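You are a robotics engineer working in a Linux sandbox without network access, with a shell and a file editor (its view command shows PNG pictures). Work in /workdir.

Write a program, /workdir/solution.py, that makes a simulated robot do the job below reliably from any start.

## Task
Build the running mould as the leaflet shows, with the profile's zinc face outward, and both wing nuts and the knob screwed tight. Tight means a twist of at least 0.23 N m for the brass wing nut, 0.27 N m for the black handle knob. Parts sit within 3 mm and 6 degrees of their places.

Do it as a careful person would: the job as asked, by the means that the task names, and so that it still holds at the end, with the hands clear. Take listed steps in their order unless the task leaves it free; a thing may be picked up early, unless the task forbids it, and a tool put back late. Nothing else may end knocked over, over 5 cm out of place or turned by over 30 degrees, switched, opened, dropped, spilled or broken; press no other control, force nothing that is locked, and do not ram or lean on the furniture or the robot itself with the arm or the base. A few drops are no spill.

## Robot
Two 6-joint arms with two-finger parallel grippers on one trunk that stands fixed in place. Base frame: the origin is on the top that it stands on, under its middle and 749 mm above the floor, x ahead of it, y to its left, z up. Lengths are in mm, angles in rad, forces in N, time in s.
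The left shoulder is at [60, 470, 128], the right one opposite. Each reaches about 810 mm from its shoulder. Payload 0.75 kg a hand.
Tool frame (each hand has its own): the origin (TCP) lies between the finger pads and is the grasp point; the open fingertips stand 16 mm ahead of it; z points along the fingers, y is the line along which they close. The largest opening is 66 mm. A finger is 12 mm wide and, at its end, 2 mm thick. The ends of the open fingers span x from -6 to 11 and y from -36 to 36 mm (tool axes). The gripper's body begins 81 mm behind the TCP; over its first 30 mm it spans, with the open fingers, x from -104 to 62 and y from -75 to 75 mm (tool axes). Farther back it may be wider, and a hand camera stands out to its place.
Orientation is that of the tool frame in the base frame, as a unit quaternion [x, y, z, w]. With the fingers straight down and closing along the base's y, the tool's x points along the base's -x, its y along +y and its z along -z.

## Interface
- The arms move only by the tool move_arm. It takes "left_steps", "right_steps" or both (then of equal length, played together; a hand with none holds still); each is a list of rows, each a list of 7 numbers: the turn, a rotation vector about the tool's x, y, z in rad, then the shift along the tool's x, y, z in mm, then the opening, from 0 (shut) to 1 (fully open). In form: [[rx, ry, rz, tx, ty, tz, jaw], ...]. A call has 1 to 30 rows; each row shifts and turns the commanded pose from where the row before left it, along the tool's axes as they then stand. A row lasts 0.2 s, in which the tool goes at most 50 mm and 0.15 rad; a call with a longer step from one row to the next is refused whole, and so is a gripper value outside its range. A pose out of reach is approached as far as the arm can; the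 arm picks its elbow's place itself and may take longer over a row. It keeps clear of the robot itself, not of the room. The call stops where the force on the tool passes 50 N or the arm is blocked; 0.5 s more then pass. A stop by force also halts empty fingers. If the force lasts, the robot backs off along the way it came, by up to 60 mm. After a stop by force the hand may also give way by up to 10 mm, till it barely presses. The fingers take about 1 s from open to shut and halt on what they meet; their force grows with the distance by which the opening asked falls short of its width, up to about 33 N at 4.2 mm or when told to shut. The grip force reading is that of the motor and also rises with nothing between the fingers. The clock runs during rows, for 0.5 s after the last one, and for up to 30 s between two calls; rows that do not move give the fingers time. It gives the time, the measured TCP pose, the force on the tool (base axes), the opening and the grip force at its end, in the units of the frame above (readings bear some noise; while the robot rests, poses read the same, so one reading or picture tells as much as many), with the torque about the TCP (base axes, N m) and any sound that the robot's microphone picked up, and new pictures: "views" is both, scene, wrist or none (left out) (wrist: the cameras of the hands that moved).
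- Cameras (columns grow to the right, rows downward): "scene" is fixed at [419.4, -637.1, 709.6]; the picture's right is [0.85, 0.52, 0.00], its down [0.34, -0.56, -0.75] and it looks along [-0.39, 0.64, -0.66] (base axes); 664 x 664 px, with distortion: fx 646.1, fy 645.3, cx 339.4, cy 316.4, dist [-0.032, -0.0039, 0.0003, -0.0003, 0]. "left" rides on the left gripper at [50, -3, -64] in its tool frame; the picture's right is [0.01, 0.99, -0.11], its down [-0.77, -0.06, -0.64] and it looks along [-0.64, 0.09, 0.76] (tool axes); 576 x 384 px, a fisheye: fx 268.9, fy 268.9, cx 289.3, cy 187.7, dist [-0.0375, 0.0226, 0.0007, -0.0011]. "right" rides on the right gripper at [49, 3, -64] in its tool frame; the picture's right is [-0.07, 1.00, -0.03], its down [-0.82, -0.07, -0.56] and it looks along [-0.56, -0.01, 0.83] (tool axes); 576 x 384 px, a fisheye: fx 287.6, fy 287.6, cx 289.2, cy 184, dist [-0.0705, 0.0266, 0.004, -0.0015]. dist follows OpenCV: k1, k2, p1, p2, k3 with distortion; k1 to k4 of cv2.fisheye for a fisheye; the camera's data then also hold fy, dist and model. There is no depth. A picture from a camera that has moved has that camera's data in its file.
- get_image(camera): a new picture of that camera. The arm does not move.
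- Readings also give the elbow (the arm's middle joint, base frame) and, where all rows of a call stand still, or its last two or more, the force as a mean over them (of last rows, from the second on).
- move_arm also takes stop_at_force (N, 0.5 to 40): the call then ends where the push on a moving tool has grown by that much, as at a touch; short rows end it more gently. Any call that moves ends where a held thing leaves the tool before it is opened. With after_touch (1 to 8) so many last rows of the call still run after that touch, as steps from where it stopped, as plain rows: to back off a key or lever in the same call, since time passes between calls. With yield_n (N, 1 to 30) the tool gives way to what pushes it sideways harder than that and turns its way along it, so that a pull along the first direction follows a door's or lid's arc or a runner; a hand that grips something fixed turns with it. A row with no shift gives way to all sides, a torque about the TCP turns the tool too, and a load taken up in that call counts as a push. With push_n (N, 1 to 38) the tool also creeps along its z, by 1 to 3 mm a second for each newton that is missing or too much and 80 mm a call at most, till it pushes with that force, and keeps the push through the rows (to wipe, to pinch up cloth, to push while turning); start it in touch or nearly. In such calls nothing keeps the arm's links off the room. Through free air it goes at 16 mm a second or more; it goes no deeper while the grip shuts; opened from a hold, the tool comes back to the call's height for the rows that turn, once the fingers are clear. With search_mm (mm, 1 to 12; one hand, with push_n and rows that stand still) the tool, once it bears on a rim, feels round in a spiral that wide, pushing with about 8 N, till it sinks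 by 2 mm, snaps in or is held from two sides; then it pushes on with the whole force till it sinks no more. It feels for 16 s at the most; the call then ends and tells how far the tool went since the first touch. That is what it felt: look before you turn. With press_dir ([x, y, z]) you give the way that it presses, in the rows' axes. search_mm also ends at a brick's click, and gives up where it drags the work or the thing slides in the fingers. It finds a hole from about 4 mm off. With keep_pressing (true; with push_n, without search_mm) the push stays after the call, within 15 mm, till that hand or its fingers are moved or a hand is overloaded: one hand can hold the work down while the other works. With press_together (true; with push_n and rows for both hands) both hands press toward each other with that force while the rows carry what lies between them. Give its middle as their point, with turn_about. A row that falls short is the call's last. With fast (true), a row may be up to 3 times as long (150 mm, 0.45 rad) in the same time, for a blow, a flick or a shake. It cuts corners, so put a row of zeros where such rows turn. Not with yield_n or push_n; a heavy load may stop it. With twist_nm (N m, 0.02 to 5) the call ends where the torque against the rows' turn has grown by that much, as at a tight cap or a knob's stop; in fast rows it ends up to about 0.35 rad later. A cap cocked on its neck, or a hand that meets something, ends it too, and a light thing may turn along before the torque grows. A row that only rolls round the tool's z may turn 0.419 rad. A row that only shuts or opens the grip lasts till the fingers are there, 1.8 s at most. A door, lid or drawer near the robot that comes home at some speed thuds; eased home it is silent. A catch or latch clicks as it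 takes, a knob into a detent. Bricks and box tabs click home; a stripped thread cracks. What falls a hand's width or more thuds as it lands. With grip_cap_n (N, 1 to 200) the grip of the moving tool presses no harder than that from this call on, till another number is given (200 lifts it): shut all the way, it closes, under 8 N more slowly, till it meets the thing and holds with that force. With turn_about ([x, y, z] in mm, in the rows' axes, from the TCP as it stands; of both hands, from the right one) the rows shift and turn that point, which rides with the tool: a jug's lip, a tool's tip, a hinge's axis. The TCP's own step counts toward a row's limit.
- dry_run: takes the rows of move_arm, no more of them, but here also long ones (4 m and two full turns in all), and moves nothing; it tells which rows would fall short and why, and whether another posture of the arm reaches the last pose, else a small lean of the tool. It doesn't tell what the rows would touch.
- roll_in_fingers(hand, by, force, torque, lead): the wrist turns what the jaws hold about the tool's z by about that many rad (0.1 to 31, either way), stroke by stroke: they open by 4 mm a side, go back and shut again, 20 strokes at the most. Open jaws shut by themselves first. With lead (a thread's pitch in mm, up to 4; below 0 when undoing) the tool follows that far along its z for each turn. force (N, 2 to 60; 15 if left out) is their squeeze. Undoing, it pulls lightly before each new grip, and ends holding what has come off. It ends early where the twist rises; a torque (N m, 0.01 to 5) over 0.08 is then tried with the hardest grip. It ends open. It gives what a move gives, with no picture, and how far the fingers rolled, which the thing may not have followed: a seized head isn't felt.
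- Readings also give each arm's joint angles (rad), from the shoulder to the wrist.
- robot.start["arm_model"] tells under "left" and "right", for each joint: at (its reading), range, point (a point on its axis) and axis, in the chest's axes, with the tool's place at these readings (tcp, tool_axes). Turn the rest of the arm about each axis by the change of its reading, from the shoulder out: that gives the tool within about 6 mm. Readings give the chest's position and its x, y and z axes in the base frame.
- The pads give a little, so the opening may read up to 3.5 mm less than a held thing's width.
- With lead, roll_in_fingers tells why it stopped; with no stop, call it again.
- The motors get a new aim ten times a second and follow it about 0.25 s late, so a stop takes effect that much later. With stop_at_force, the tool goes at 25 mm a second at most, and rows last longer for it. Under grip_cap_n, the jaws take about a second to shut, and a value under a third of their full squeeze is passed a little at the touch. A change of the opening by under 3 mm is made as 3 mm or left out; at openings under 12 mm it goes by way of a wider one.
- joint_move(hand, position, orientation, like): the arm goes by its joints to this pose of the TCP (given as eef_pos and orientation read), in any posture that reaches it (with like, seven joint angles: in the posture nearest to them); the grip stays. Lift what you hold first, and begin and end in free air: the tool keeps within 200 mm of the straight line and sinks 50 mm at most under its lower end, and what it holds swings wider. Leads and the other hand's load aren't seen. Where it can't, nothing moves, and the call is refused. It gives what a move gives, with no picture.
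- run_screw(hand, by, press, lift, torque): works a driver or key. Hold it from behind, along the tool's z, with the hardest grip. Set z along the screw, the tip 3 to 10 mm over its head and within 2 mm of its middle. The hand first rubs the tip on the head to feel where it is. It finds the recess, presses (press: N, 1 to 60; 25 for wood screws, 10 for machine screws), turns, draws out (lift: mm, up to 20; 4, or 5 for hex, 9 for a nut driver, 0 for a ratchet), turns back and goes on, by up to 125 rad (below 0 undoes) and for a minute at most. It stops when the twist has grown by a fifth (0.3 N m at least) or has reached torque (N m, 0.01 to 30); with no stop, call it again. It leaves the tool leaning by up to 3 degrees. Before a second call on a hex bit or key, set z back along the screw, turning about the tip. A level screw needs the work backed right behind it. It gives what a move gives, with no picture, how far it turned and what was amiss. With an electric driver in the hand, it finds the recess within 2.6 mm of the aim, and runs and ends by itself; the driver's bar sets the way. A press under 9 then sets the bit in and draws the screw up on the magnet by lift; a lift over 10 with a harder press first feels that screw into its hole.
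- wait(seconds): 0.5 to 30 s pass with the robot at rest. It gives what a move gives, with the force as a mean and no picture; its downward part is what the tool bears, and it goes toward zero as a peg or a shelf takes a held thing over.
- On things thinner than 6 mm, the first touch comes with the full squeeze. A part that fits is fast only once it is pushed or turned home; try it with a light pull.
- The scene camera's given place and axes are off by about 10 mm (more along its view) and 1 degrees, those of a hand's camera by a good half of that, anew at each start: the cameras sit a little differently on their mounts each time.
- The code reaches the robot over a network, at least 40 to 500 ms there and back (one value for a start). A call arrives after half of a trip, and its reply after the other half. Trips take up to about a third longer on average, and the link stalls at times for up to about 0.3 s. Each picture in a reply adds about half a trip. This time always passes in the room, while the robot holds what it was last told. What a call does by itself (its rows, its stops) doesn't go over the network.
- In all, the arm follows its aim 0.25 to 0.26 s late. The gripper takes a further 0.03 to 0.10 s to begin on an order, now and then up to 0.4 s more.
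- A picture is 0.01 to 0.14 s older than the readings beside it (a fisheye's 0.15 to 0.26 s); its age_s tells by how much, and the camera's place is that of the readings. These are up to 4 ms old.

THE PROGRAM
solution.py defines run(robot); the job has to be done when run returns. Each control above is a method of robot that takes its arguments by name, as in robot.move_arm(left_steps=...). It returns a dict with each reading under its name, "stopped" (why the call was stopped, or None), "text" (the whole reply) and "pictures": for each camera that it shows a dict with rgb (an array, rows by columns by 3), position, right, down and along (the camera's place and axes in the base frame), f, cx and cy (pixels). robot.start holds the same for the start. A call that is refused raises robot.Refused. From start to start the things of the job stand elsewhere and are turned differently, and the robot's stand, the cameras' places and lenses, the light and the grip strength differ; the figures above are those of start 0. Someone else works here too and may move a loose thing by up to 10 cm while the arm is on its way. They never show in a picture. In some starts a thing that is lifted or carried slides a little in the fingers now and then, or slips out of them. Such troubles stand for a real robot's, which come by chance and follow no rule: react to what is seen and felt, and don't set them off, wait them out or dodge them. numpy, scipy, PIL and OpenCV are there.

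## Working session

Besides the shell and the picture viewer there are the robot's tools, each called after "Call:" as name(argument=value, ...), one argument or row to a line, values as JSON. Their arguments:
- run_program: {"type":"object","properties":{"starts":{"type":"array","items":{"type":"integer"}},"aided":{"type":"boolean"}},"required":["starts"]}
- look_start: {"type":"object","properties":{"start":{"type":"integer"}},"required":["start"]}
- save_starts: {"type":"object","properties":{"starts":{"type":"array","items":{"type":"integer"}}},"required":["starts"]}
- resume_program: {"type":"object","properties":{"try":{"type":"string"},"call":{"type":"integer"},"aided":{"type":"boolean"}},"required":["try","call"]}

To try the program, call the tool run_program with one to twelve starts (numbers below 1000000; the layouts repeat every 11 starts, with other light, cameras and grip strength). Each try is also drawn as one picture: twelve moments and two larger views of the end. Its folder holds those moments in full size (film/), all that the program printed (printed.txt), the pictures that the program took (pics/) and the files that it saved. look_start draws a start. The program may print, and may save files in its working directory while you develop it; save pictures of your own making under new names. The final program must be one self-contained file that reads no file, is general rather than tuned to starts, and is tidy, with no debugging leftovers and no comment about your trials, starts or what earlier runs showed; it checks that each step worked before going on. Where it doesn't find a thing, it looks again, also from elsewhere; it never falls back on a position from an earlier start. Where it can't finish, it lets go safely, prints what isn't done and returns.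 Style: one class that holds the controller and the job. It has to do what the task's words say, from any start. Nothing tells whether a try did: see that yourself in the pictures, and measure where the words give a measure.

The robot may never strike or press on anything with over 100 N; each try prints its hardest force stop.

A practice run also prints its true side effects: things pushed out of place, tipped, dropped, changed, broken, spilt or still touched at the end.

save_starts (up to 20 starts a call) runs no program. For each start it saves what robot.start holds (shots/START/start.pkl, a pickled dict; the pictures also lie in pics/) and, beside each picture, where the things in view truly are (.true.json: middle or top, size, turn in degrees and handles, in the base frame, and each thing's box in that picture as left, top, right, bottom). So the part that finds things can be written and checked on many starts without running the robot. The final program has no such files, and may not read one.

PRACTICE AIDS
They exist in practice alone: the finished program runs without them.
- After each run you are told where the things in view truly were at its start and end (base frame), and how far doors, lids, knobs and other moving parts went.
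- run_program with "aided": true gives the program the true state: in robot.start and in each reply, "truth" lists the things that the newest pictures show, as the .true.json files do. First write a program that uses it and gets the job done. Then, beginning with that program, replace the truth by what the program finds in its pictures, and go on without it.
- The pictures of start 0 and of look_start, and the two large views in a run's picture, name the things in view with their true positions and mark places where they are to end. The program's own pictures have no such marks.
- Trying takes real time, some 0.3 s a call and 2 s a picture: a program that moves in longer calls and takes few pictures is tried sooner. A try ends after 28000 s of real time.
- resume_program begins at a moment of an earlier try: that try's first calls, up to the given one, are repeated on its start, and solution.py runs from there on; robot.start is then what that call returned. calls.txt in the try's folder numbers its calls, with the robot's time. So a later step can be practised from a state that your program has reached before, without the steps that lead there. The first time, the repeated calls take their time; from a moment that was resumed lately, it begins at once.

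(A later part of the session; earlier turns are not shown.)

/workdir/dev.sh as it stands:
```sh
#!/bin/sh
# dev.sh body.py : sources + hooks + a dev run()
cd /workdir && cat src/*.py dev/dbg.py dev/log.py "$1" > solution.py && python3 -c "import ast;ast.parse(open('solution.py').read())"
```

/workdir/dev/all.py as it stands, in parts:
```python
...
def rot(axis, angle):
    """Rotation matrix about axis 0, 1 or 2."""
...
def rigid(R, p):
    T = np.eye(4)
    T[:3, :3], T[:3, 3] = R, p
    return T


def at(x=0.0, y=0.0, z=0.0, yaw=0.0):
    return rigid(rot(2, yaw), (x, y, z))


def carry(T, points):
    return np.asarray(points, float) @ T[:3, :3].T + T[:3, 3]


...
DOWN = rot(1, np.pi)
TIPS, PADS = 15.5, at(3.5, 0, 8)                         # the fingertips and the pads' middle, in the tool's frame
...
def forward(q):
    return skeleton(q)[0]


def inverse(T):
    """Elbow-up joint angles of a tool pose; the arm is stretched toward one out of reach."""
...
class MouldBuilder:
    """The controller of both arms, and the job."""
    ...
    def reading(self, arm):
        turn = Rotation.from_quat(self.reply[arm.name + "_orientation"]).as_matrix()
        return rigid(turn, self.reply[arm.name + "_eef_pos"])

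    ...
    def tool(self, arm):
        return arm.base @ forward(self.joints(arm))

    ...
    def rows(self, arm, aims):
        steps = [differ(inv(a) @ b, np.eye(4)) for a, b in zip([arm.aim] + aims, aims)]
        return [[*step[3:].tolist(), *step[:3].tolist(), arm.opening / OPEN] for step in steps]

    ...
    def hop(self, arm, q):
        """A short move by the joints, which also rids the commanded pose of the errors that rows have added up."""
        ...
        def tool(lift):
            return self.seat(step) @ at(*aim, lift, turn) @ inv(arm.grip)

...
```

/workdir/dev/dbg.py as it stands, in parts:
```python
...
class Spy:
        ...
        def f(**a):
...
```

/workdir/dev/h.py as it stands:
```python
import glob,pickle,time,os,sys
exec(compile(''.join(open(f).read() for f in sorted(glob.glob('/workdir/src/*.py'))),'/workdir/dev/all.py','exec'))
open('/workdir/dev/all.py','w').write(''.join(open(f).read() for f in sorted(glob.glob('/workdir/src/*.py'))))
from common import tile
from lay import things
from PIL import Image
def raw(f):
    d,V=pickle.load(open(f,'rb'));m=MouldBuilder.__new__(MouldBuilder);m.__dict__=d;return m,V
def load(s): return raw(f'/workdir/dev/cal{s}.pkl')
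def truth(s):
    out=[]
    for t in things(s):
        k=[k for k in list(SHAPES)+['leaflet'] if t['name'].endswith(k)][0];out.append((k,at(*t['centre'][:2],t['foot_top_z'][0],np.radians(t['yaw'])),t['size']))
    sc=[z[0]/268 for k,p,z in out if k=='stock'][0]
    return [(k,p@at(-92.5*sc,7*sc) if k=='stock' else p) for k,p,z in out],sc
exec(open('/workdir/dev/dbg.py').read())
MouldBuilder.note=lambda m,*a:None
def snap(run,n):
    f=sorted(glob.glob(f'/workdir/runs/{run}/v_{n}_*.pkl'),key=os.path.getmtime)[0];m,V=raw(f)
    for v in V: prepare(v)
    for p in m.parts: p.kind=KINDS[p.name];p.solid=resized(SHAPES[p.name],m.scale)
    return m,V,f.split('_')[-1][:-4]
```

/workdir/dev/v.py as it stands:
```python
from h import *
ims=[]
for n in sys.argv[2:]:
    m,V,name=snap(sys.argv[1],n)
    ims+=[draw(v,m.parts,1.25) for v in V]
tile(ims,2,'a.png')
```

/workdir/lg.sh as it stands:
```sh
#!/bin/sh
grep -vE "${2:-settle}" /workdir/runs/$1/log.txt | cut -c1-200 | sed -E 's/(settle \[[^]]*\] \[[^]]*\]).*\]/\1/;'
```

```bash
cd /workdir && cat > dev/ins.py <<'E'
import re,glob,sys,numpy as np
for d in sorted(glob.glob('/workdir/runs/%s_*'%sys.argv[1])):
    try: L=open(d+'/log.txt').read().split('\n')
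    except: continue
    part=None;prev=None;low=False;out=[];first=False
    for l in L:
        w=l.split()
        if len(w)<2: continue
        if w[1]=='take': part=w[2];prev=None;low=False;out.append('\n   '+part+'/%d:'%float(w[6]))
        if w[1] in('lower','enter'): low=True
        if w[1]=='settle': first=True;low=False
        if w[1]=='off':
            o=np.array(re.search(r'\[(.*?)\]',l).group(1).split(),float).reshape(-1,3)
            if low and first and prev is not None:
                k=np.linalg.norm(o[:,:2],axis=1).argmax();out.append('(%.1f,%.1f)>(%.1f,%.1f) dz%.0f'%(*prev[k,:2],*o[k,:2],prev[:,2].max()-o[:,2].max()));first=False
            elif not low: out.append('.')
            prev=o;low=False
    print(d.split('_')[-1],' '.join(out).replace('\n   ',' |'))
E
python3 dev/ins.py 026; ./lg.sh 026_start16 "settle" | sed -n '/ 373 /,$p' | grep -v "follow slipper" | head -60
```

```text
start11  |nut/0:  |slipper/0:  |stock/0: . . (0.3,0.0)>(-0.2,-0.5) dz15  |pin/0: . . (0.2,-0.2)>(1.9,-2.4) dz14  |plate/10: . . . . . (-0.3,-1.5)>(-0.2,-2.0) dz14  |brace/0: . . . (0.1,0.6)>(0.2,1.2) dz16
start12  |nut/0:  |slipper/0:  |stock/0: . . (0.3,-0.1)>(0.5,-0.6) dz16  |pin/0: . (-0.3,0.0)>(0.5,-0.4) dz21  |plate/0:  |plate/0:  |plate/0: . . (0.5,-0.7)>(1.1,-1.1) dz15  |brace/0: . . (0.6,0.0)>(0.1,0.4) dz17  |brace/0: . . (-0.2,0.2)>(-0.9,0.7) dz16  |nut/0: . . (-0.1,0.6)>(-0.0,0.1) dz12  |nut/10: . (0.0,-0.6)>(-1.8,-1.8) dz11 . . . . . (1.2,0.8)>(-0.5,0.4) dz10  |knob/0: . . (-0.5,0.3)>(-0.4,0.8) dz11
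start13  |slipper/0:
start14  |slipper/0:  |stock/0: . . . . . (-0.1,-0.6)>(-1.0,-0.2) dz15  |pin/0: . . (-0.4,-0.2)>(-0.2,0.2) dz16 . . . . . (1.1,-1.2)>(2.9,-3.4) dz11 . . (-0.3,-0.5)>(2.2,-3.0) dz6 . . . . . (-1.8,-0.3)>(-1.2,-0.1) dz19  |plate/0: . . . . . (-0.4,-2.2)>(-1.0,-2.0) dz14  |brace/0: . . (0.3,-0.2)>(0.7,1.0) dz19  |brace/0: . . . (0.2,0.3)>(0.4,0.6) dz16  |nut/0: . . . (0.2,-0.1)>(-0.2,-0.0) dz11  |nut/20: . (0.0,-0.1)>(0.3,-0.2) dz18  |knob/0: . . . (-0.0,-0.1)>(0.0,0.2) dz12
start15  |slipper/0:  |stock/0: . . (-0.5,-0.1)>(-0.1,-0.8) dz14  |pin/0: . (-0.3,0.4)>(0.0,-0.6) dz22  |plate/0: . . (-0.0,-1.3)>(0.0,-1.3) dz13  |brace/0: . . (0.2,0.2)>(-0.3,1.1) dz15  |brace/0: . . . (-0.1,0.1)>(0.1,0.4) dz16  |nut/0: . . . . (-0.1,-0.2)>(-0.3,0.0) dz12  |nut/20: . . . (-0.1,0.1)>(-0.2,0.1) dz10  |knob/0: . (-0.1,-0.4)>(-0.1,0.1) dz14
start16  |slipper/0:  |stock/0: . . (-0.2,0.5)>(-0.3,0.3) dz17  |pin/0: . . . (-0.1,0.5)>(-0.7,1.2) dz15  |plate/0:  |plate/0: . . . . . (-1.8,0.9)>(-1.9,-3.4) dz16
start17  |slipper/0:  |stock/0: . . . (0.0,0.1)>(-0.7,0.3) dz7  |pin/20: . . . . . (-0.2,-1.0)>(0.4,-0.4) dz15  |plate/0: . . (-0.3,-1.0)>(-0.1,-0.7) dz15  |brace/0: . . . (0.1,0.0)>(0.2,-0.3) dz17
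start18  |slipper/0:  |stock/0: . . . . . (-0.8,0.5)>(-0.7,-0.6) dz15  |pin/0: . . . . . (0.2,-0.1)>(0.7,-1.7) dz18  |plate/0: . . . (0.2,-1.3)>(-0.1,-0.8) dz16  |brace/0: . . (0.4,0.1)>(0.4,-0.6) dz16  |brace/0: . . (-0.3,0.3)>(0.8,0.4) dz16  |nut/0: . (-0.1,0.4)>(-0.1,-0.0) dz17  |nut/20: . . . . . (-0.6,-0.4)>(0.1,0.1) dz13  |knob/0: . . . . . (-0.8,-0.1)>(-0.2,-0.1) dz13
start19  |slipper/0:  |stock/0: . . . (-0.2,-0.4)>(0.7,0.3) dz15  |pin/10: . . (0.4,0.2)>(0.5,-0.1) dz14  |plate/0: . (-0.3,-1.2)>(-0.2,-1.7) dz16  |brace/0: . . (-0.2,0.3)>(0.1,0.7) dz18  |brace/30: . . . (0.3,-0.4)>(-1.5,-0.5) dz16  |nut/20: . . (-0.0,-0.4)>(0.0,-0.1) dz12  |nut/10: . . (0.1,-0.2)>(0.1,0.0) dz11  |knob/10: . . . (0.0,-0.1)>(-0.4,-0.9) dz7 . . (0.4,0.7)>(1.5,1.2) dz5 . . (-0.2,-0.5)>(1.0,0.5) dz5 . . (-1.3,-0.4)>(-1.1,1.1) dz6 . . (-0.4,-1.0)>(-0.6,-2.9) dz7
start20  |slipper/0:  |stock/0:
start21 
  373 TRUE plate [118.0, 1.0, 138.0] yaw -131.00 tilt 1
  375 follow plate 2 0.65 [0.4 0.5 -0.1 -0.0 0.4 -0.1]
  375 off [-0.9 -0.1 88.2 -0.9 0.2 87.8] [-1.5 -5.4 1.7]
  379 TRUE plate [117.0, 2.0, 131.0] yaw -131.00 tilt 0
  381 follow plate 2 0.51 [0.3 -0.1 0.6 0.2 -0.2 -0.0]
  381 off [-1.4 -2.0 80.7 -1.4 -1.5 81.0] [0.1 3.1 3.0]
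  387 follow plate 2 0.63 [0.3 0.2 -0.5 -0.0 0.3 0.1]
  387 off [0.1 0.4 84.5 0.1 0.7 84.1] [-4.3 -9.0 2.3]
  393 follow plate 2 0.60 [-0.0 -0.2 -0.1 0.4 0.2 -0.2]
  393 off [-0.8 -2.1 82.7 -0.8 -1.2 82.6] [6.7 6.5 5.7]
  405 follow plate 2 0.62 [0.9 0.5 -1.4 -0.6 0.8 0.5]
  405 off [-1.8 0.9 85.2 -1.8 -0.2 82.9] [4.3 -17.7 -7.2]
  410 lower [119.7 5.3 4.0] [-0.4 -2.3 3.3] False
  411 lower [119.8 4.8 3.5] [0.2 -3.1 8.0] False
  413 TRUE plate [117.0, 2.0, 120.0] yaw -131.00 tilt 1
  415 follow plate 2 0.54 [-0.1 -1.1 1.5 0.9 0.6 -0.9]
  415 off [-1.9 -3.4 69.6 -1.9 -1.2 68.7] [17.3 10.6 14.5]
  416 lower [120.5 5.3 4.1] [0.4 -0.9 2.9] False
  417 lower [120.5 5.4 0.2] [-0.8 -2.2 2.8] False
  419 TRUE plate [119.0, 3.0, 65.0] yaw -131.00 tilt 2
  419 TRUE pin [201.0, 79.0, 55.0] yaw 173.00 tilt 0
  421 follow plate 2 0.56 [0.0 0.7 -1.5 -0.3 1.7 0.3]
  421 off [-2.9 -0.6 18.2 -3.0 0.8 12.5] [34.9 -17.0 9.0]
  421 == checkpoint inserted profile plate t 641.80 cpu 107
  426 TRUE plate [118.0, 2.0, 49.0] yaw -131.00 tilt 0
  428 follow plate 2 0.23 [-1.4 -0.3 -0.4 -0.1 0.3 -0.5]
  428 follow plate 2 0.24 [-1.5 -0.4 -0.5 -0.1 0.3 -0.5]
  428 follow plate 2 0.22 [-0.6 -0.5 -0.2 -0.2 0.9 -0.5]
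  428 follow plate 2 0.30 [4.1 1.6 -10.5 -2.2 -1.8 0.5]
  428 follow plate 2 0.26 [8.0 12.6 -1.5 -2.0 -1.4 -0.5]
  428 == checkpoint failed t 651.20 cpu 107
  428 gap 66.00
  430 gap 66.00
  432 rss 470
```

```bash
cd /workdir && sed -n '/ 365 /,/ 411 /p' runs/026_start16/log.txt | cut -c1-175; echo; sed -n '/take pin/,/checkpoint pin/p' runs/026_start14/log.txt | cut -c1-175 | grep -v TRUE| head -70
```

```text
  365 TRUE plate [55.0, 205.0, 86.0] yaw -81.00 tilt 1
  365 follow plate 1 0.78 [-0.3 0.7 1.2 0.5 0.0 0.9]
  369 settle [0.0 0.1 0.0 0.1] [0.3 -0.1 2.0 -0.0] [-1.4 0.4 0.5 2.0 -1.0 -1.5] [7.1 7.7 10.7 1.4 -3.2 4.4] 585.40
  371 watcher True [79.4 -62.6 99.2]
  373 TRUE plate [118.0, 1.0, 138.0] yaw -131.00 tilt 1
  375 follow plate 2 0.65 [0.4 0.5 -0.1 -0.0 0.4 -0.1]
  375 follow slipper 2 0.87 [-0.2 0.4 -0.3 -0.0 -0.0 -0.0]
  375 off [-0.9 -0.1 88.2 -0.9 0.2 87.8] [-1.5 -5.4 1.7]
  377 settle [0.2 0.1 0.4 -0.1] [0.6 -4.0 0.1 2.0] [-1.0 4.3 -4.8 0.6 4.5 1.0] [7.1 7.7 10.7 1.4 -3.2 4.4] 597.40
  379 TRUE plate [117.0, 2.0, 131.0] yaw -131.00 tilt 0
  381 follow plate 2 0.51 [0.3 -0.1 0.6 0.2 -0.2 -0.0]
  381 follow slipper 2 0.85 [-0.3 0.4 -0.5 0.1 0.0 -0.0]
  381 off [-1.4 -2.0 80.7 -1.4 -1.5 81.0] [0.1 3.1 3.0]
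  383 settle [-0.3 0.3 0.1 -0.1] [1.0 -2.8 -0.4 3.4] [0.2 3.7 -2.6 -0.1 1.7 3.6] [7.1 7.7 10.7 1.4 -3.2 4.4] 602.50
  387 follow plate 2 0.63 [0.3 0.2 -0.5 -0.0 0.3 0.1]
  387 follow slipper 2 0.88 [-0.4 -0.1 -0.4 -0.0 0.0 -0.1]
  387 off [0.1 0.4 84.5 0.1 0.7 84.1] [-4.3 -9.0 2.3]
  389 settle [0.0 0.1 0.3 -0.2] [0.8 1.6 2.6 2.4] [-1.7 -2.1 6.1 2.4 -5.8 0.6] [7.1 7.7 10.7 1.4 -3.2 4.4] 607.50
  393 follow plate 2 0.60 [-0.0 -0.2 -0.1 0.4 0.2 -0.2]
  393 follow slipper 2 0.90 [-0.1 -0.1 -0.5 0.1 0.0 0.0]
  393 off [-0.8 -2.1 82.7 -0.8 -1.2 82.6] [6.7 6.5 5.7]
  395 settle [0.0 -0.4 0.4 -0.7] [0.3 -3.2 4.2 3.8] [-3.0 0.7 -0.3 4.5 2.2 0.5] [7.1 7.7 10.7 1.4 -3.2 4.4] 612.50
  397 settle [-0.3 -0.5 -0.9 -0.0] [0.7 -4.3 -3.0 -5.2] [2.8 4.4 -4.5 -2.4 4.8 -2.2] [4.1 8.4 10.4 5.9 -1.0 4.9] 614.40
  399 settle [0.6 0.9 1.1 0.5] [-0.2 2.9 0.4 3.9] [-2.0 -0.8 0.6 0.0 -2.7 1.9] [6.2 11.7 7.0 4.1 2.7 3.2] 616.20
  401 settle [-0.2 0.2 0.2 -0.2] [-0.1 1.0 -0.5 3.9] [0.4 -1.1 1.4 -0.6 -1.3 4.3] [5.2 11.3 7.3 4.1 1.3 4.2] 618.00
  405 follow plate 2 0.62 [0.9 0.5 -1.4 -0.6 0.8 0.5]
  405 follow slipper 2 0.88 [-0.5 0.1 -0.4 -0.0 0.0 -0.1]
  405 off [-1.8 0.9 85.2 -1.8 -0.2 82.9] [4.3 -17.7 -7.2]
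  407 settle [-0.5 -0.4 -0.6 -0.3] [-0.0 2.0 -3.3 -1.2] [3.4 -2.6 4.0 -3.5 -3.0 2.5] [5.2 11.3 7.3 4.1 1.3 4.2] 623.10
  409 settle [0.3 0.3 0.1 0.4] [-0.4 -0.1 6.8 -1.4] [-4.5 0.3 -1.9 6.8 0.7 -6.4] [8.6 8.7 11.3 0.6 -1.7 6.7] 625.00
  410 lower [119.7 5.3 4.0] [-0.4 -2.3 3.3] False
  411 lower [119.8 4.8 3.5] [0.2 -3.1 8.0] False

  314 take pin True left tilt 0.00 0.29
  316 follow pin 1 1.08 [-0.9 0.3 0.4 0.8 1.4 -0.0]
  320 settle [-0.1 1.1] [-0.3 5.0 -1.4 -0.8] [1.0 0.2 -1.3 -3.1 -3.0 -0.4] [4.4 9.0 9.4 3.9 1.5 6.0] 488.30
  322 watcher True [48.8 -127.5 105.4]
  326 follow pin 2 0.80 [0.4 0.7 -0.4 0.3 -0.4 -0.0]
  326 follow slipper 2 0.55 [0.2 -1.4 0.6 -0.0 -0.0 0.1]
  326 follow slipper 2 0.56 [0.2 -1.5 0.5 -0.0 0.0 0.1]
  326 follow slipper 2 0.55 [0.2 -1.4 0.6 0.0 -0.0 0.1]
  326 follow slipper 2 0.55 [0.2 -1.4 0.6 -0.0 -0.0 0.1]
  326 follow slipper 2 0.57 [0.2 -1.5 0.4 -0.0 0.0 0.1]
  326 off [0.7 -0.1 67.8] [11.8 -8.2 -1.6]
  328 settle [0.4 1.4] [0.9 4.4 1.2 -0.4] [-1.4 -1.7 6.1 -0.4 -8.9 -1.9] [4.4 9.0 9.4 3.9 1.5 6.0] 502.80
  330 settle [-0.1 -0.6] [0.9 -2.5 -7.2 -0.8] [3.6 4.6 -5.0 -5.9 5.3 2.0] [3.0 7.3 15.4 3.5 -7.4 4.1] 504.90
  332 settle [-0.1 0.0] [-0.8 1.6 1.9 2.1] [-0.4 -2.5 1.8 1.3 -1.5 1.8] [5.7 10.7 11.6 -1.0 -3.4 5.6] 507.10
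  336 follow pin 2 0.85 [-0.1 0.1 0.6 0.2 0.2 0.0]
  336 follow slipper 2 0.60 [0.2 -0.3 0.1 -0.1 0.0 0.0]
  336 follow slipper 2 0.60 [0.2 -0.3 0.1 -0.1 0.0 0.0]
  336 follow slipper 2 0.60 [0.2 -0.3 0.1 -0.1 0.0 0.0]
  336 follow slipper 2 0.60 [0.2 -0.3 0.1 -0.1 0.0 0.0]
  336 follow slipper 2 0.60 [0.2 -0.3 0.1 -0.1 0.0 0.0]
  336 off [-0.4 -0.2 63.6] [-0.4 -1.6 1.1]
  337 lower [247.9 -28.1 -1.2] [2.7 -10.3 2.8] False
  341 follow pin 2 0.74 [-0.5 0.0 0.2 0.1 0.0 0.0]
  341 follow slipper 2 0.64 [0.0 -0.1 0.3 -0.2 0.1 0.0]
  341 off [-0.2 0.2 47.4] [-0.6 4.4 0.3]
  342 lower [247.7 -28.3 31.5] [-0.5 0.7 -1.1] True
  343 lower [247.8 -28.3 30.7] [-2.1 3.9 -2.4] True
  347 follow pin 2 0.65 [0.1 -0.1 0.2 0.3 0.3 0.0]
  347 follow pin 2 0.65 [0.1 -0.1 0.2 0.3 0.3 0.0]
  347 follow pin 2 0.69 [-0.7 -0.2 1.0 0.2 2.7 -0.0]
  347 follow pin 2 0.65 [0.1 -0.1 0.2 0.3 0.2 0.0]
  347 follow pin 2 0.66 [0.0 -0.1 0.2 0.3 0.4 0.0]
  347 follow slipper 2 0.74 [-0.1 -0.1 0.2 -0.2 0.2 0.0]
  347 off [-0.2 0.7 28.6] [-7.5 8.7 -3.8]
  352 follow pin 2 0.78 [0.1 0.0 0.1 -0.2 -0.2 0.0]
  352 follow slipper 2 0.55 [0.4 -0.4 0.3 -0.2 0.1 0.1]
  352 follow slipper 2 0.56 [0.3 -0.4 0.2 -0.1 0.1 0.1]
  352 follow slipper 2 0.55 [0.4 -0.4 0.3 -0.2 0.1 0.1]
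  352 follow slipper 2 0.55 [0.3 -0.4 0.3 -0.1 0.1 0.1]
  352 follow slipper 2 0.55 [0.4 -0.4 0.3 -0.2 0.1 0.1]
  352 off [0.4 0.1 71.4] [-1.4 9.9 -5.1]
  353 lower [247.7 -28.3 18.5] [-2.2 6.5 -3.1] True
  354 lower [248.0 -28.9 17.6] [0.2 0.1 -0.4] True
  358 follow pin 2 0.84 [-0.0 0.0 0.6 -0.1 -0.1 0.0]
  358 follow slipper 2 0.63 [0.3 0.2 -0.0 -0.2 0.1 0.0]
  358 off [-1.3 1.2 66.4] [-1.5 8.1 -6.1]
  363 follow pin 2 0.77 [0.0 0.0 -0.1 -0.1 0.1 0.0]
  363 follow slipper 2 0.61 [-0.1 -0.4 -0.0 -0.1 0.1 -0.0]
  363 follow slipper 2 0.61 [-0.1 -0.4 0.0 -0.1 0.1 -0.0]
  363 follow slipper 2 0.60 [-0.1 -0.4 0.0 -0.2 0.1 -0.0]
  363 follow slipper 2 0.60 [-0.1 -0.3 0.1 -0.2 0.1 -0.0]
  363 follow slipper 2 0.61 [-0.1 -0.4 0.0 -0.2 0.1 -0.0]
  363 off [-0.1 0.3 71.3] [1.8 9.5 -6.2]
  365 settle [0.4 -0.2] [-0.1 0.3 3.6 1.2] [-2.2 -5.0 8.7 3.3 -5.3 -0.4] [5.7 10.7 11.6 -1.0 -3.4 5.6] 549.50
  369 follow pin 2 0.80 [-0.4 0.0 0.3 -0.0 -0.0 0.1]
  369 follow slipper 2 0.63 [0.1 -0.3 0.0 -0.2 0.1 0.0]
  369 off [0.6 -1.7 61.6] [3.0 5.8 0.1]
  371 settle [-0.4 -0.6] [-0.1 -4.1 1.8 0.1] [-0.6 3.1 -5.9 3.2 5.9 0.0] [5.7 10.7 11.6 -1.0 -3.4 5.6] 555.90
  373 settle [0.2 0.7] [-0.4 2.2 3.1 0.3] [-1.9 -1.4 1.2 2.1 -2.9 -1.3] [5.2 13.8 5.8 2.2 2.5 5.6] 558.00
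  375 settle [0.2 -0.2] [0.2 1.4 0.4 0.4] [-0.2 -4.2 8.4 -0.1 -5.6 0.1] [3.7 12.8 6.7 3.8 0.3 4.6] 560.10
  379 follow pin 2 0.86 [-0.1 -0.1 0.4 -0.0 0.2 0.1]
  379 follow slipper 2 0.63 [0.3 0.3 0.1 -0.2 0.1 -0.0]
  379 off [0.3 -1.5 62.4] [2.8 2.6 -1.3]
  381 settle [-0.5 -0.1] [-3.0 4.7 -0.9 -4.1] [2.2 -3.9 -3.0 -2.6 2.9 -2.3] [3.7 12.8 6.7 3.8 0.3 4.6] 566.40
  383 settle [-0.4 0.3] [2.7 -0.8 0.6 0.8] [0.0 0.9 7.6 0.9 -7.9 0.9] [5.9 8.9 3.7 1.3 3.2 2.2] 568.50
  387 follow pin 2 0.79 [0.0 -0.0 0.1 0.2 -0.0 0.0]
  387 follow slipper 2 0.58 [0.1 -0.3 0.2 -0.2 0.1 -0.0]
  387 follow slipper 2 0.58 [0.0 -0.3 0.2 -0.2 0.2 -0.0]
  387 follow slipper 2 0.58 [0.0 -0.3 0.2 -0.2 0.2 -0.0]
  387 follow slipper 2 0.57 [0.1 -0.3 0.2 -0.2 0.1 -0.0]
```

```bash
cd /workdir/dev && cat ../runs/026_*/log.txt | grep " lower " | grep False | sed 's/[][]/ /g' | awk '{r=($4>0?sqrt(($3-60)^2+($4-470)^2):sqrt(($3-60)^2+($4+470)^2)); b=int(r/50)*50; n[b]++; s[b]+=$8; q[b]+=$8*$8; if($8>m[b])m[b]=$8} END{for(b in n) printf "%d n=%d mean %.1f sd %.1f max %.1f\n",b,n[b],s[b]/n[b],sqrt(q[b]/n[b]-(s[b]/n[b])^2),m[b]}' | sort -n; ../lg.sh 026_start12 | sed -n '/checkpoint pin/,/take plate True/p' | grep -v "follow block" | head -50; python3 v.py 026_start16 320 324 428
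```

```text
100 n=2 mean 3.3 sd 0.6 max 3.9
150 n=18 mean 3.7 sd 0.7 max 5.2
200 n=44 mean 3.6 sd 0.6 max 5.0
250 n=29 mean 3.8 sd 0.9 max 7.7
300 n=39 mean 3.7 sd 0.8 max 6.8
350 n=37 mean 3.9 sd 1.5 max 8.7
400 n=104 mean 3.4 sd 1.7 max 9.3
450 n=175 mean 3.3 sd 2.1 max 10.6
  339 == checkpoint pin t 486.80 cpu 86
  345 follow plate 1 0.86 [0.5 3.1 -0.1 2.3 0.2 -0.4]
  349 follow plate 1 0.91 [0.0 1.3 0.1 2.7 0.2 -0.0]
  355 lower [120.7 180.9 7.7] [1.0 -1.1 3.6] False
  356 lower [120.7 180.1 0.4] [-0.1 -1.0 3.9] False
  357 grip 4.20 4.83 33.40
   ! 358 move_arm stopped in row 8 (left hand): the held thing left the tool; the commanded pose is now the measured one
  358 take plate False left tilt 0.00 0.02
  362 TRUE plate [123.0, 179.0, 49.0] yaw -93.00 tilt 0
  362 TRUE block [122.0, 167.0, 6.0] yaw 87.00 tilt 0
  376 find plate True [122.7 180.6 -1.7 -93.2]
  380 follow plate 1 0.81 [-0.8 -1.2 0.3 -0.4 0.4 0.0]
  384 follow plate 1 1.01 [0.1 -1.7 0.3 -1.1 0.3 0.0]
  388 lower [125.6 182.8 5.6] [1.3 -0.8 3.9] False
  389 lower [125.8 182.8 -0.6] [0.4 -0.4 3.4] False
  390 grip 4.20 4.83 33.50
   ! 391 move_arm stopped in row 8 (left hand): the held thing left the tool; the commanded pose is now the measured one
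  391 take plate False left tilt 0.00 0.02
  396 TRUE plate [122.0, 186.0, 49.0] yaw -94.00 tilt 0
  409 find plate False [120.0 184.1 -1.9 -91.2]
  497 find plate True [123.8 186.2 -2.0 -93.3]
  501 follow plate 1 0.85 [-1.1 2.7 -0.3 2.6 0.0 -0.3]
  505 follow plate 1 0.93 [-0.3 -4.5 -0.3 -0.1 0.1 1.2]
  509 lower [125.9 190.0 6.9] [-0.7 -1.1 3.5] False
  510 lower [125.7 190.2 0.0] [0.2 -0.8 3.6] False
  511 grip 4.20 4.83 33.10
  512 take plate True left tilt 0.00 0.02
```

View /workdir/dev/a.png

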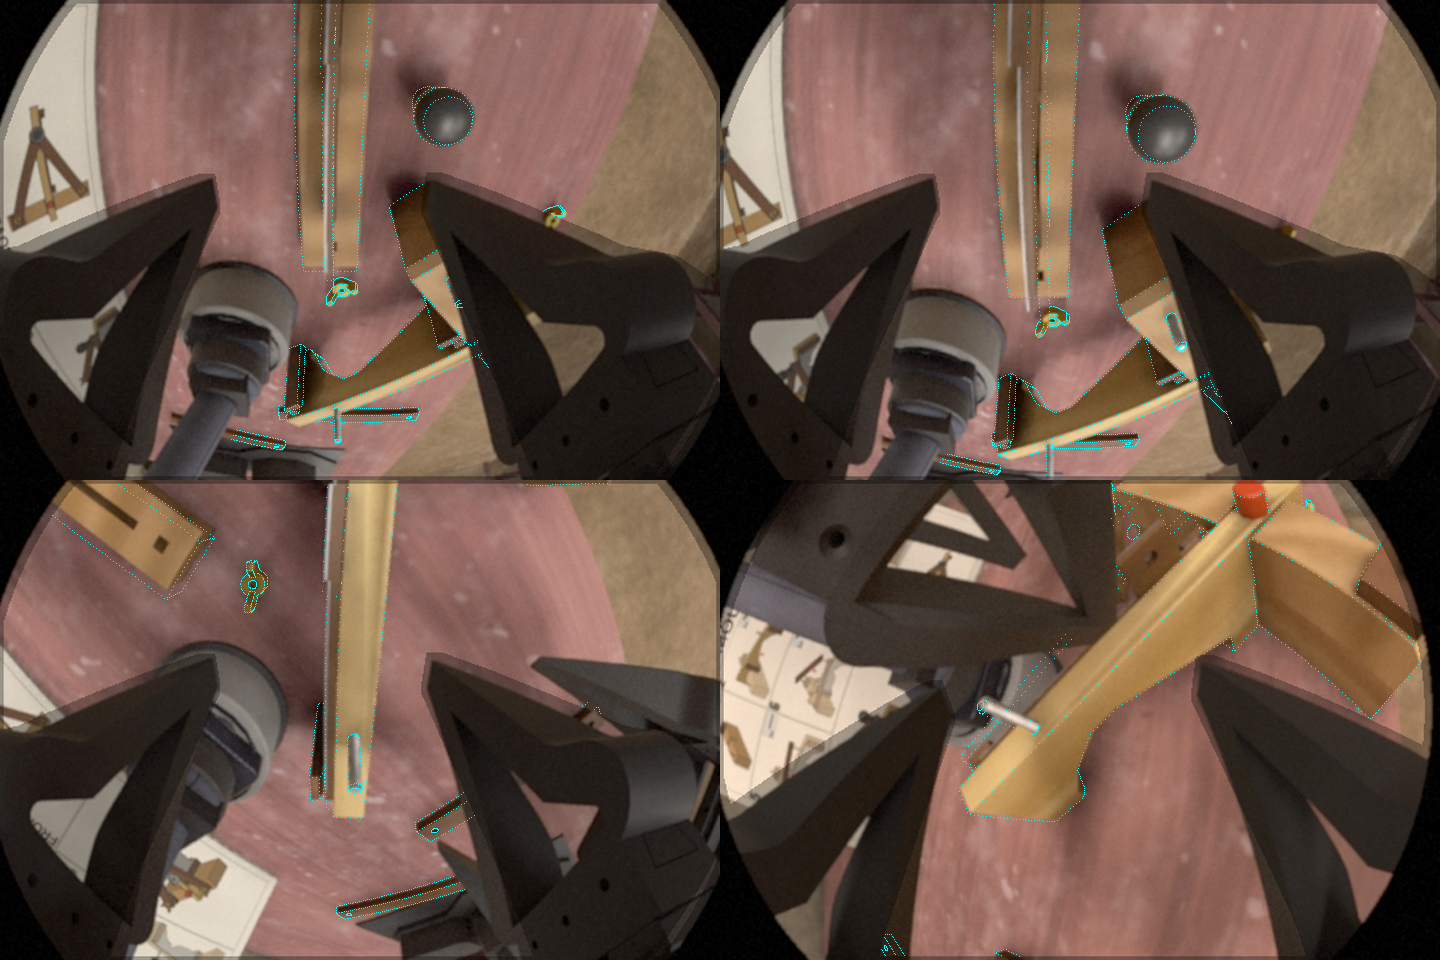

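```bash
cd /workdir && grep -B1 -A1 "left the tool" runs/026_*/log.txt | cut -c1-170 | sed 's/runs.026_//;s/.log.txt//' | head -60; grep -h "  ? " runs/026_*/log.txt | cut -c1-200 | head; for s in 11 12 13 14 15 16 17 18 19 20; do echo $s $(grep -A60 "take .* True" runs/026_start$s/log.txt | grep -E "follow (stock|pin|plate|brace|nut|knob) [12]" | sed 's/[][]/ /g' | awk '$5>0.5 && (sqrt($6^2+$8^2)>3 || $10>4 || $10<-4){printf "%s:%s(%s,%s,%s) ", $1,$3,$6,$8,$10}'); done; sed -n '/^35[4-9] /p;/^36[0-2] /p' runs/026_start12/calls.txt
```

```text
start12-  357 grip 4.20 4.83 33.40
start12:   ! 358 move_arm stopped in row 8 (left hand): the held thing left the tool; the commanded pose is now the measured one
start12-  358 take plate False left tilt 0.00 0.02
--
start12-  390 grip 4.20 4.83 33.50
start12:   ! 391 move_arm stopped in row 8 (left hand): the held thing left the tool; the commanded pose is now the measured one
start12-  391 take plate False left tilt 0.00 0.02
11 363:pin(-1.3,1.7,6.2) 373:pin(1.0,-0.7,-5.5) 392:pin(-0.3,0.6,13.4) 392:pin(-4.3,4.7,25.6) 392:pin(-4.4,5.2,23.7)
12 235:stock(-2.9,-2.3,0.9) 246:stock(4.1,1.5,-1.6) 246:stock(4.0,1.5,-1.7)
13
14 562:plate(3.1,-11.2,-1.3) 638:brace(2.3,-2.1,0.0) 652:brace(2.4,-2.8,0.3) 1070:knob(-1.1,0.9,-6.1)
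15 327:pin(-1.1,1.0,5.5) 334:pin(3.0,1.6,0.6) 396:plate(1.9,-12.7,-1.0)
16 307:pin(1.0,-1.3,-5.2) 307:pin(1.2,-1.7,-12.3)
17 285:stock(-0.0,5.3,-0.6) 459:plate(0.8,-14.2,0.1)
18 296:pin(-0.8,0.6,5.6) 306:pin(1.3,-0.7,-5.0) 430:plate(0.9,-11.0,-0.6)
19 325:stock(0.4,8.7,0.4) 325:stock(0.5,8.1,0.9) 325:stock(0.5,8.7,1.0) 325:stock(0.1,10.5,0.9) 423:pin(-0.1,0.3,4.9)
20
354 509.0 s move_arm
355 513.0 s move_arm
356 514.5 s move_arm
357 516.1 s move_arm
358 518.6 s move_arm
359 523.4 s move_arm
360 524.2 s joint_move
361 525.3 s wait
362 525.4 s get_image
```

```bash
cd /workdir && ./lg.sh 026_start19 "settle|follow sl" | sed -n '/take stock/,/checkpoint pin/p' | cut -c1-120; echo;  ./lg.sh 026_start11 "settle|follow sl" | sed -n '/take pin/,/checkpoint pin/p' | cut -c1-120
```

```text
  311 take stock True left tilt 0.00 0.00
  313 TRUE stock [-120.0, 132.0, 87.0] yaw 93.00 tilt 1
  313 follow stock 1 1.19 [0.2 -0.2 0.3 -0.3 0.8 0.1]
  321 watcher True [126.7 -84.8 73.3]
  323 TRUE stock [221.0, 7.0, 138.0] yaw 70.00 tilt 1
  325 follow stock 2 0.56 [0.4 0.1 8.7 0.1 0.4 -0.3]
  325 follow stock 2 0.58 [0.5 -0.2 8.1 0.1 0.9 -0.5]
  325 follow stock 2 0.61 [0.5 -0.0 8.7 0.1 1.0 -0.4]
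  325 follow stock 2 0.79 [0.1 -0.3 10.5 -0.1 0.9 0.8]
  325 off [-1.2 -0.1 84.3 -0.6 0.2 84.2] [-17.6 -2.7 -22.0]
  333 TRUE stock [220.0, 8.0, 144.0] yaw 71.00 tilt 0
  335 follow stock 2 0.73 [0.1 0.7 -0.1 -0.1 -0.0 -1.0]
  335 off [-0.4 -1.4 90.0 -0.3 -1.3 90.0] [-3.9 -2.3 21.0]
  343 follow stock 2 0.75 [0.1 0.1 0.0 -0.0 -0.1 -0.2]
  343 off [-0.2 -0.4 89.0 -0.2 -0.5 89.0] [-0.2 1.1 0.1]
  344 lower [216.2 10.1 3.8] [0.4 -2.7 1.6] False
  345 lower [216.2 10.2 0.2] [1.7 -2.1 2.6] False
  347 TRUE stock [221.0, 8.0, 129.0] yaw 70.00 tilt 0
  349 follow stock 2 0.70 [-0.1 0.2 -0.1 -0.1 -0.0 0.2]
  349 off [0.7 0.3 74.1 0.6 0.2 74.1] [1.9 1.0 -0.5]
  350 lower [216.3 10.3 6.7] [0.3 -1.7 2.2] False
  351 lower [216.1 10.3 0.2] [-0.4 -0.5 1.1] False
  353 TRUE stock [221.0, 8.0, 85.0] yaw 70.00 tilt 0
  355 follow stock 2 0.69 [0.2 0.2 0.4 -0.2 -0.2 -0.0]
  355 off [1.0 0.5 30.1 0.9 0.4 30.1] [3.5 0.7 -5.2]
  356 lower [216.1 10.4 4.4] [0.7 -1.2 1.3] False
  357 lower [216.0 10.0 2.3] [0.5 -3.2 6.6] False
  358 lower [216.1 10.0 2.3] [2.8 -3.2 2.0] True
  360 TRUE stock [221.0, 8.0, 55.0] yaw 70.00 tilt 0
  362 follow stock 2 0.81 [-0.2 -0.1 0.3 0.1 -0.3 -0.1]
  362 off [1.0 0.3 -0.3 0.8 0.3 -0.3] [5.3 -1.9 -4.8]
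  362 == checkpoint inserted stock t 396.20 cpu 88
  369 follow stock 2 0.80 [-0.3 0.1 0.1 0.1 0.1 0.0]
  369 released [0.8 0.4 -0.2 0.6 0.3 -0.2]
  369 seated [0.8 0.4 -0.2 0.6 0.3 -0.2]
  369 == checkpoint stock t 405.80 cpu 88
  375 follow block 1 1.09 [0.4 -0.1 0.1 0.0 -0.0 -0.0]
  375 follow pin 1 1.16 [0.8 -0.4 -0.6 -0.1 0.0 -0.0]
  379 follow block 1 1.12 [0.0 0.4 0.3 0.1 -0.1 0.0]
  379 follow pin 1 1.26 [0.1 -0.0 -0.6 -0.3 -0.1 0.0]
  383 lower [103.5 120.6 6.8] [-0.2 -1.5 3.0] False
  384 lower [103.7 120.8 0.2] [0.7 -1.1 3.4] False
  385 grip 15.80 17.06 32.70
  386 take pin True left tilt 10.00 0.36
  388 TRUE plate [57.0, 222.0, 52.0] yaw -65.00 tilt 0
  388 TRUE pin [102.0, 125.0, 72.0] yaw 1.00 tilt 2
  388 TRUE block [63.0, 209.0, 8.0] yaw 115.00 tilt 0
  388 follow pin 1 1.07 [-0.3 0.2 0.2 0.3 1.0 -0.1]
  394 watcher True [152.2 2.7 91.0]
  396 TRUE pin [185.0, -72.0, 126.0] yaw -139.00 tilt 1
  398 follow pin 2 0.96 [0.6 0.7 -0.7 -0.3 -0.4 0.0]
  398 off [1.0 -0.3 67.9] [-14.9 -4.6 -0.1]
  408 TRUE pin [184.0, -73.0, 120.0] yaw -139.00 tilt 0
  410 follow pin 2 0.95 [-0.2 -0.3 -0.1 0.3 0.3 -0.1]
  410 off [0.4 0.2 61.6] [2.8 3.1 0.1]
  411 lower [185.1 -77.2 5.1] [-0.4 -3.4 2.2] False
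  412 lower [184.9 -77.0 -0.7] [0.0 -5.4 3.5] False
  414 TRUE pin [184.0, -73.0, 105.0] yaw -139.00 tilt 0
  416 follow pin 2 0.92 [0.2 0.3 0.0 -0.2 -0.3 0.0]
  416 off [0.5 -0.1 47.3] [-2.6 -4.8 -2.7]
  417 lower [184.9 -77.1 6.5] [-0.1 -2.0 3.5] False
  418 lower [185.0 -77.0 2.2] [0.8 -3.4 5.7] False
  419 lower [185.1 -77.5 2.2] [0.4 -5.7 9.3] False
  421 TRUE pin [185.0, -74.0, 58.0] yaw -140.00 tilt 1
  423 follow pin 2 1.01 [-0.1 0.1 0.3 0.2 4.9 -0.1]
  423 off [3.5 1.6 0.1] [69.9 9.4 -7.7]
  423 == checkpoint inserted pin t 480.40 cpu 92
  430 follow pin 2 0.89 [0.2 -0.3 -0.4 -0.1 0.0 0.0]
  430 released [3.6 1.7 -0.0]
  430 seated [3.6 1.7 -0.0]
  430 == checkpoint pin t 491.10 cpu 92

  361 take pin True right tilt 0.00 0.04
  363 TRUE pin [92.0, 64.0, 66.0] yaw 139.00 tilt 1
  363 TRUE block [94.0, 164.0, 3.0] yaw 89.00 tilt 0
  363 follow pin 1 1.06 [-1.3 0.2 1.7 -1.2 6.2 0.1]
  369 watcher True [88.1 79.6 96.7]
  371 TRUE pin [185.0, -72.0, 131.0] yaw -122.00 tilt 6
  373 follow pin 2 0.85 [1.0 -0.1 -0.7 0.3 -5.5 0.0]
  373 off [1.9 -5.5 72.6] [56.4 -78.7 -5.7]
  377 TRUE pin [183.0, -72.0, 125.0] yaw -122.00 tilt 0
  379 follow pin 2 0.78 [0.0 0.0 0.0 0.3 -0.0 -0.0]
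  379 off [0.2 -0.2 67.2] [-4.7 -3.6 -6.7]
  380 lower [187.9 -69.6 5.7] [1.1 0.1 3.6] False
  381 lower [187.8 -69.5 -0.3] [0.5 -0.3 2.4] False
  383 TRUE pin [182.0, -72.0, 111.0] yaw -122.00 tilt 0
  385 follow pin 2 0.85 [-0.4 0.0 0.2 -0.1 -2.1 -0.0]
  385 off [1.9 -2.4 52.8] [20.5 -34.2 -6.0]
  386 lower [187.2 -70.3 4.0] [0.5 0.8 3.7] False
  387 lower [187.1 -70.5 2.4] [-0.1 -2.2 0.5] True
  388 lower [187.0 -70.5 2.4] [-0.9 -1.1 3.1] False
  390 TRUE pin [181.0, -72.0, 58.0] yaw -122.00 tilt 0
  392 follow pin 2 0.55 [-0.3 0.2 0.8 0.1 1.7 -0.0]
  392 follow pin 2 0.51 [0.0 0.2 0.3 0.1 -2.5 -0.0]
  392 follow pin 2 0.62 [-0.3 0.2 0.6 0.0 13.4 -0.0]
  392 follow pin 2 0.55 [-4.3 -0.1 4.7 0.0 25.6 0.0]
  392 follow pin 2 0.58 [-4.4 -0.0 5.2 0.1 23.7 -0.0]
  392 off [-6.7 12.3 1.2] [-129.7 153.2 0.3]
  392 == checkpoint inserted pin t 523.10 cpu 90
  399 follow pin 2 0.84 [-0.4 0.3 -0.7 -0.1 -0.1 -0.1]
  399 released [-7.4 12.5 0.2]
  399 seated [-7.4 12.5 0.2]
  399 == checkpoint pin t 532.60 cpu 90
```

```bash
cd /workdir/dev && cat > r3.py <<'E'
def run(robot):
    import re
    m=MouldBuilder(Spy(robot));a=m.arms[1];m.hop(a,a.q);shown=[]
    def ok(x,y,z,spin,op,tilt=0):
        a.opening=op;q=inverse(inv(a.base)@rigid(rot(2,spin)@DOWN@rot(1,tilt),(x,y,z))@at(-3.5,0,-TIPS))
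        way=[a.shoulder@forward(k) for k in np.linspace(a.q,q,12)]
        t=m.robot.dry_run(right_steps=m.rows(a,way))['text']
        if 'last pose' in t and len(shown)<1: shown.append(1);print(t[:700])
        return 'last pose' not in t
    for x,spin,op in((-109,0,39),(-109,np.pi,39),(-109,np.pi,2),(-109,np.pi,66),(-140,np.pi,39),(-60,np.pi,39),(-60,0,39),(150,0,39),(150,np.pi,39)):
        out=[]
        for y in(-300,-320,-330,-340,-350,-365):
            lo,hi=-20,60
            if ok(x,y,lo,spin,op): out.append('free');continue
            for _ in range(5):
                mid=(lo+hi)/2
                if ok(x,y,mid,spin,op): hi=mid
                else: lo=mid
            out.append(hi)
        print(x,round(spin),op,out)
E
cd .. && ./dev.sh dev/r3.py; cd dev; python3 - <<'E'
from h import *
for s,n in((11,615),(17,599)):
    m,V,_=snap('026_start%d'%s,n);a=m.arms[1];print(carry(m.tool(a),(3.5,0,TIPS)),carry(m.reading(a),(3.5,0,TIPS)),m.tool(a)[:3,0],a.q)
E
```

```text
[-106.03 -333.6    10.43] [-107.87 -339.48   13.22] [1.   0.02 0.  ] [ 2.48 -0.19  2.53  0.01  0.81 -0.69]
[-103.1  -334.35   13.43] [-102.79 -330.23   15.25] [1.   0.01 0.  ] [ 2.46 -0.2   2.53  0.01  0.82 -0.7 ]
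```

Call:
run_program(
  starts=[11],
  aided=true,
)

```text
start 11: the program ran to its end; ended at 57 s after 280 calls; force stops 0; side effects: none; picture: runs/027_start11/film.png
truly, at the start (base frame, mm): slotted beech slipper middle [87.0, -123.0, 54.0], turned 97.0 degrees; notched pine stock middle [-130.0, 235.0, 54.0], turned 95.0 degrees; zinc profile plate middle [94.0, 183.0, 51.0], turned -91.0 degrees; red-headed locking pin middle [92.0, 68.0, 34.0], turned 139.0 degrees; dark wooden brace middle [77.0, -234.0, -3.0], turned -155.0 degrees; dark wooden brace middle [-25.0, -332.0, -3.0], turned -179.0 degrees; brass wing nut middle [145.0, 43.0, 1.0], turned 103.0 degrees; brass wing nut middle [235.0, 116.0, 1.0], turned 95.0 degrees; black handle knob middle [168.0, 293.0, 20.0], turned 81.0 degrees; slotted wooden block middle [93.0, 168.0, 3.0], turned 89.0 degrees
truly, at the end (base frame, mm): slotted beech slipper middle [87.0, -123.0, 54.0], turned 97.0 degrees; notched pine stock middle [-130.0, 235.0, 54.0], turned 95.0 degrees; zinc profile plate middle [94.0, 183.0, 51.0], turned -91.0 degrees; red-headed locking pin middle [92.0, 68.0, 34.0], turned 139.0 degrees; dark wooden brace middle [77.0, -234.0, -3.0], turned -155.0 degrees; dark wooden brace middle [-25.0, -332.0, -3.0], turned -179.0 degrees; brass wing nut middle [145.0, 43.0, 1.0], turned 103.0 degrees; brass wing nut middle [235.0, 116.0, 1.0], turned 95.0 degrees; black handle knob middle [168.0, 293.0, 20.0], turned 81.0 degrees; slotted wooden block middle [93.0, 168.0, 3.0], turned 89.0 degrees
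right hand would fall short: row 12 (row 12: the arm would meet the robot's body; short by 4.0 mm and 0.0 rad; no clear posture reaches the last pose from here; it does with the tool turned by [-0.262, 0.0, 0.0] rad about the base axes)
-109 0 39 ['free', 'free', 5.0, 7.5, 47.5, 60]
-109 3 39 [60, 55.0, 47.5, 45.0, 50.0, 60]
-109 3 2 [60, 55.0, 47.5, 45.0, 50.0, 60]
-109 3 66 [60, 55.0, 47.5, 45.0, 50.0, 60]
-140 3 39 [60, 60, 60, 60, 60, 60]
-60 3 39 ['free', 'free', 0.0, 7.5, 47.5, 60]
-60 0 39 ['free', 'free', 'free', 7.5, 42.5, 60]
150 0 39 ['free', -2.5, 35.0, 52.5, 60, 60]
150 3 39 ['free', 20.0, 42.5, 57.5, 60, 60]
```

```bash
cd /workdir/dev && python3 - <<'E'
s=open('r3.py').read()
i=s.index('    for x,spin,op in')
s=s[:i].replace("len(shown)<1","0")+'''    def edge(f,lo,hi):
        for _ in range(6):
            mid=(lo+hi)/2
            if f(mid): hi=mid
            else: lo=mid
        return round(hi,1)
    for x,op in((-109,2),(-109,30),(-109,50),(-109,66),(-60,66),(-60,2),(-150,66),(-175,66),(-130,2)):
        print(x,op,[edge(lambda y:ok(x,y,z,0,op),-364,-300) for z in(-8,0,5,12)])
    for y,op in((-400,66),(-400,2)):
        print(y,op,[edge(lambda x:ok(x,y,z,np.pi/2,op,0),170,298) for z in(-8,12)])
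'''
open('r3.py','w').write(s)
E
cd .. && ./dev.sh dev/r3.py
```

```text
(no output)
```

Call:
run_program(
  starts=[11],
  aided=true,
)

```text
start 11: the program ran to its end; ended at 49 s after 241 calls; force stops 0; side effects: none; picture: runs/028_start11/film.png
truly, at the start (base frame, mm): slotted beech slipper middle [87.0, -123.0, 54.0], turned 97.0 degrees; notched pine stock middle [-130.0, 235.0, 54.0], turned 95.0 degrees; zinc profile plate middle [94.0, 183.0, 51.0], turned -91.0 degrees; red-headed locking pin middle [92.0, 68.0, 34.0], turned 139.0 degrees; dark wooden brace middle [77.0, -234.0, -3.0], turned -155.0 degrees; dark wooden brace middle [-25.0, -332.0, -3.0], turned -179.0 degrees; brass wing nut middle [145.0, 43.0, 1.0], turned 103.0 degrees; brass wing nut middle [235.0, 116.0, 1.0], turned 95.0 degrees; black handle knob middle [168.0, 293.0, 20.0], turned 81.0 degrees; slotted wooden block middle [93.0, 168.0, 3.0], turned 89.0 degrees
truly, at the end (base frame, mm): slotted beech slipper middle [87.0, -123.0, 54.0], turned 97.0 degrees; notched pine stock middle [-130.0, 235.0, 54.0], turned 95.0 degrees; zinc profile plate middle [94.0, 183.0, 51.0], turned -91.0 degrees; red-headed locking pin middle [92.0, 68.0, 34.0], turned 139.0 degrees; dark wooden brace middle [77.0, -234.0, -3.0], turned -155.0 degrees; dark wooden brace middle [-25.0, -332.0, -3.0], turned -179.0 degrees; brass wing nut middle [145.0, 43.0, 1.0], turned 103.0 degrees; brass wing nut middle [235.0, 116.0, 1.0], turned 95.0 degrees; black handle knob middle [168.0, 293.0, 20.0], turned 81.0 degrees; slotted wooden block middle [93.0, 168.0, 3.0], turned 89.0 degrees
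-109 2 [-329.0, -329.0, -330.0, -344.0]
-109 30 [-329.0, -329.0, -330.0, -344.0]
-109 50 [-329.0, -329.0, -330.0, -344.0]
-109 66 [-329.0, -329.0, -330.0, -344.0]
-60 66 [-331.0, -332.0, -338.0, -346.0]
-60 2 [-331.0, -332.0, -338.0, -346.0]
-150 66 [-300, -300, -344.0, -350.0]
-175 66 [-300, -300, -300, -300]
-130 2 [-330.0, -331.0, -333.0, -344.0]
-400 66 [234.0, 226.0]
-400 2 [234.0, 226.0]
```

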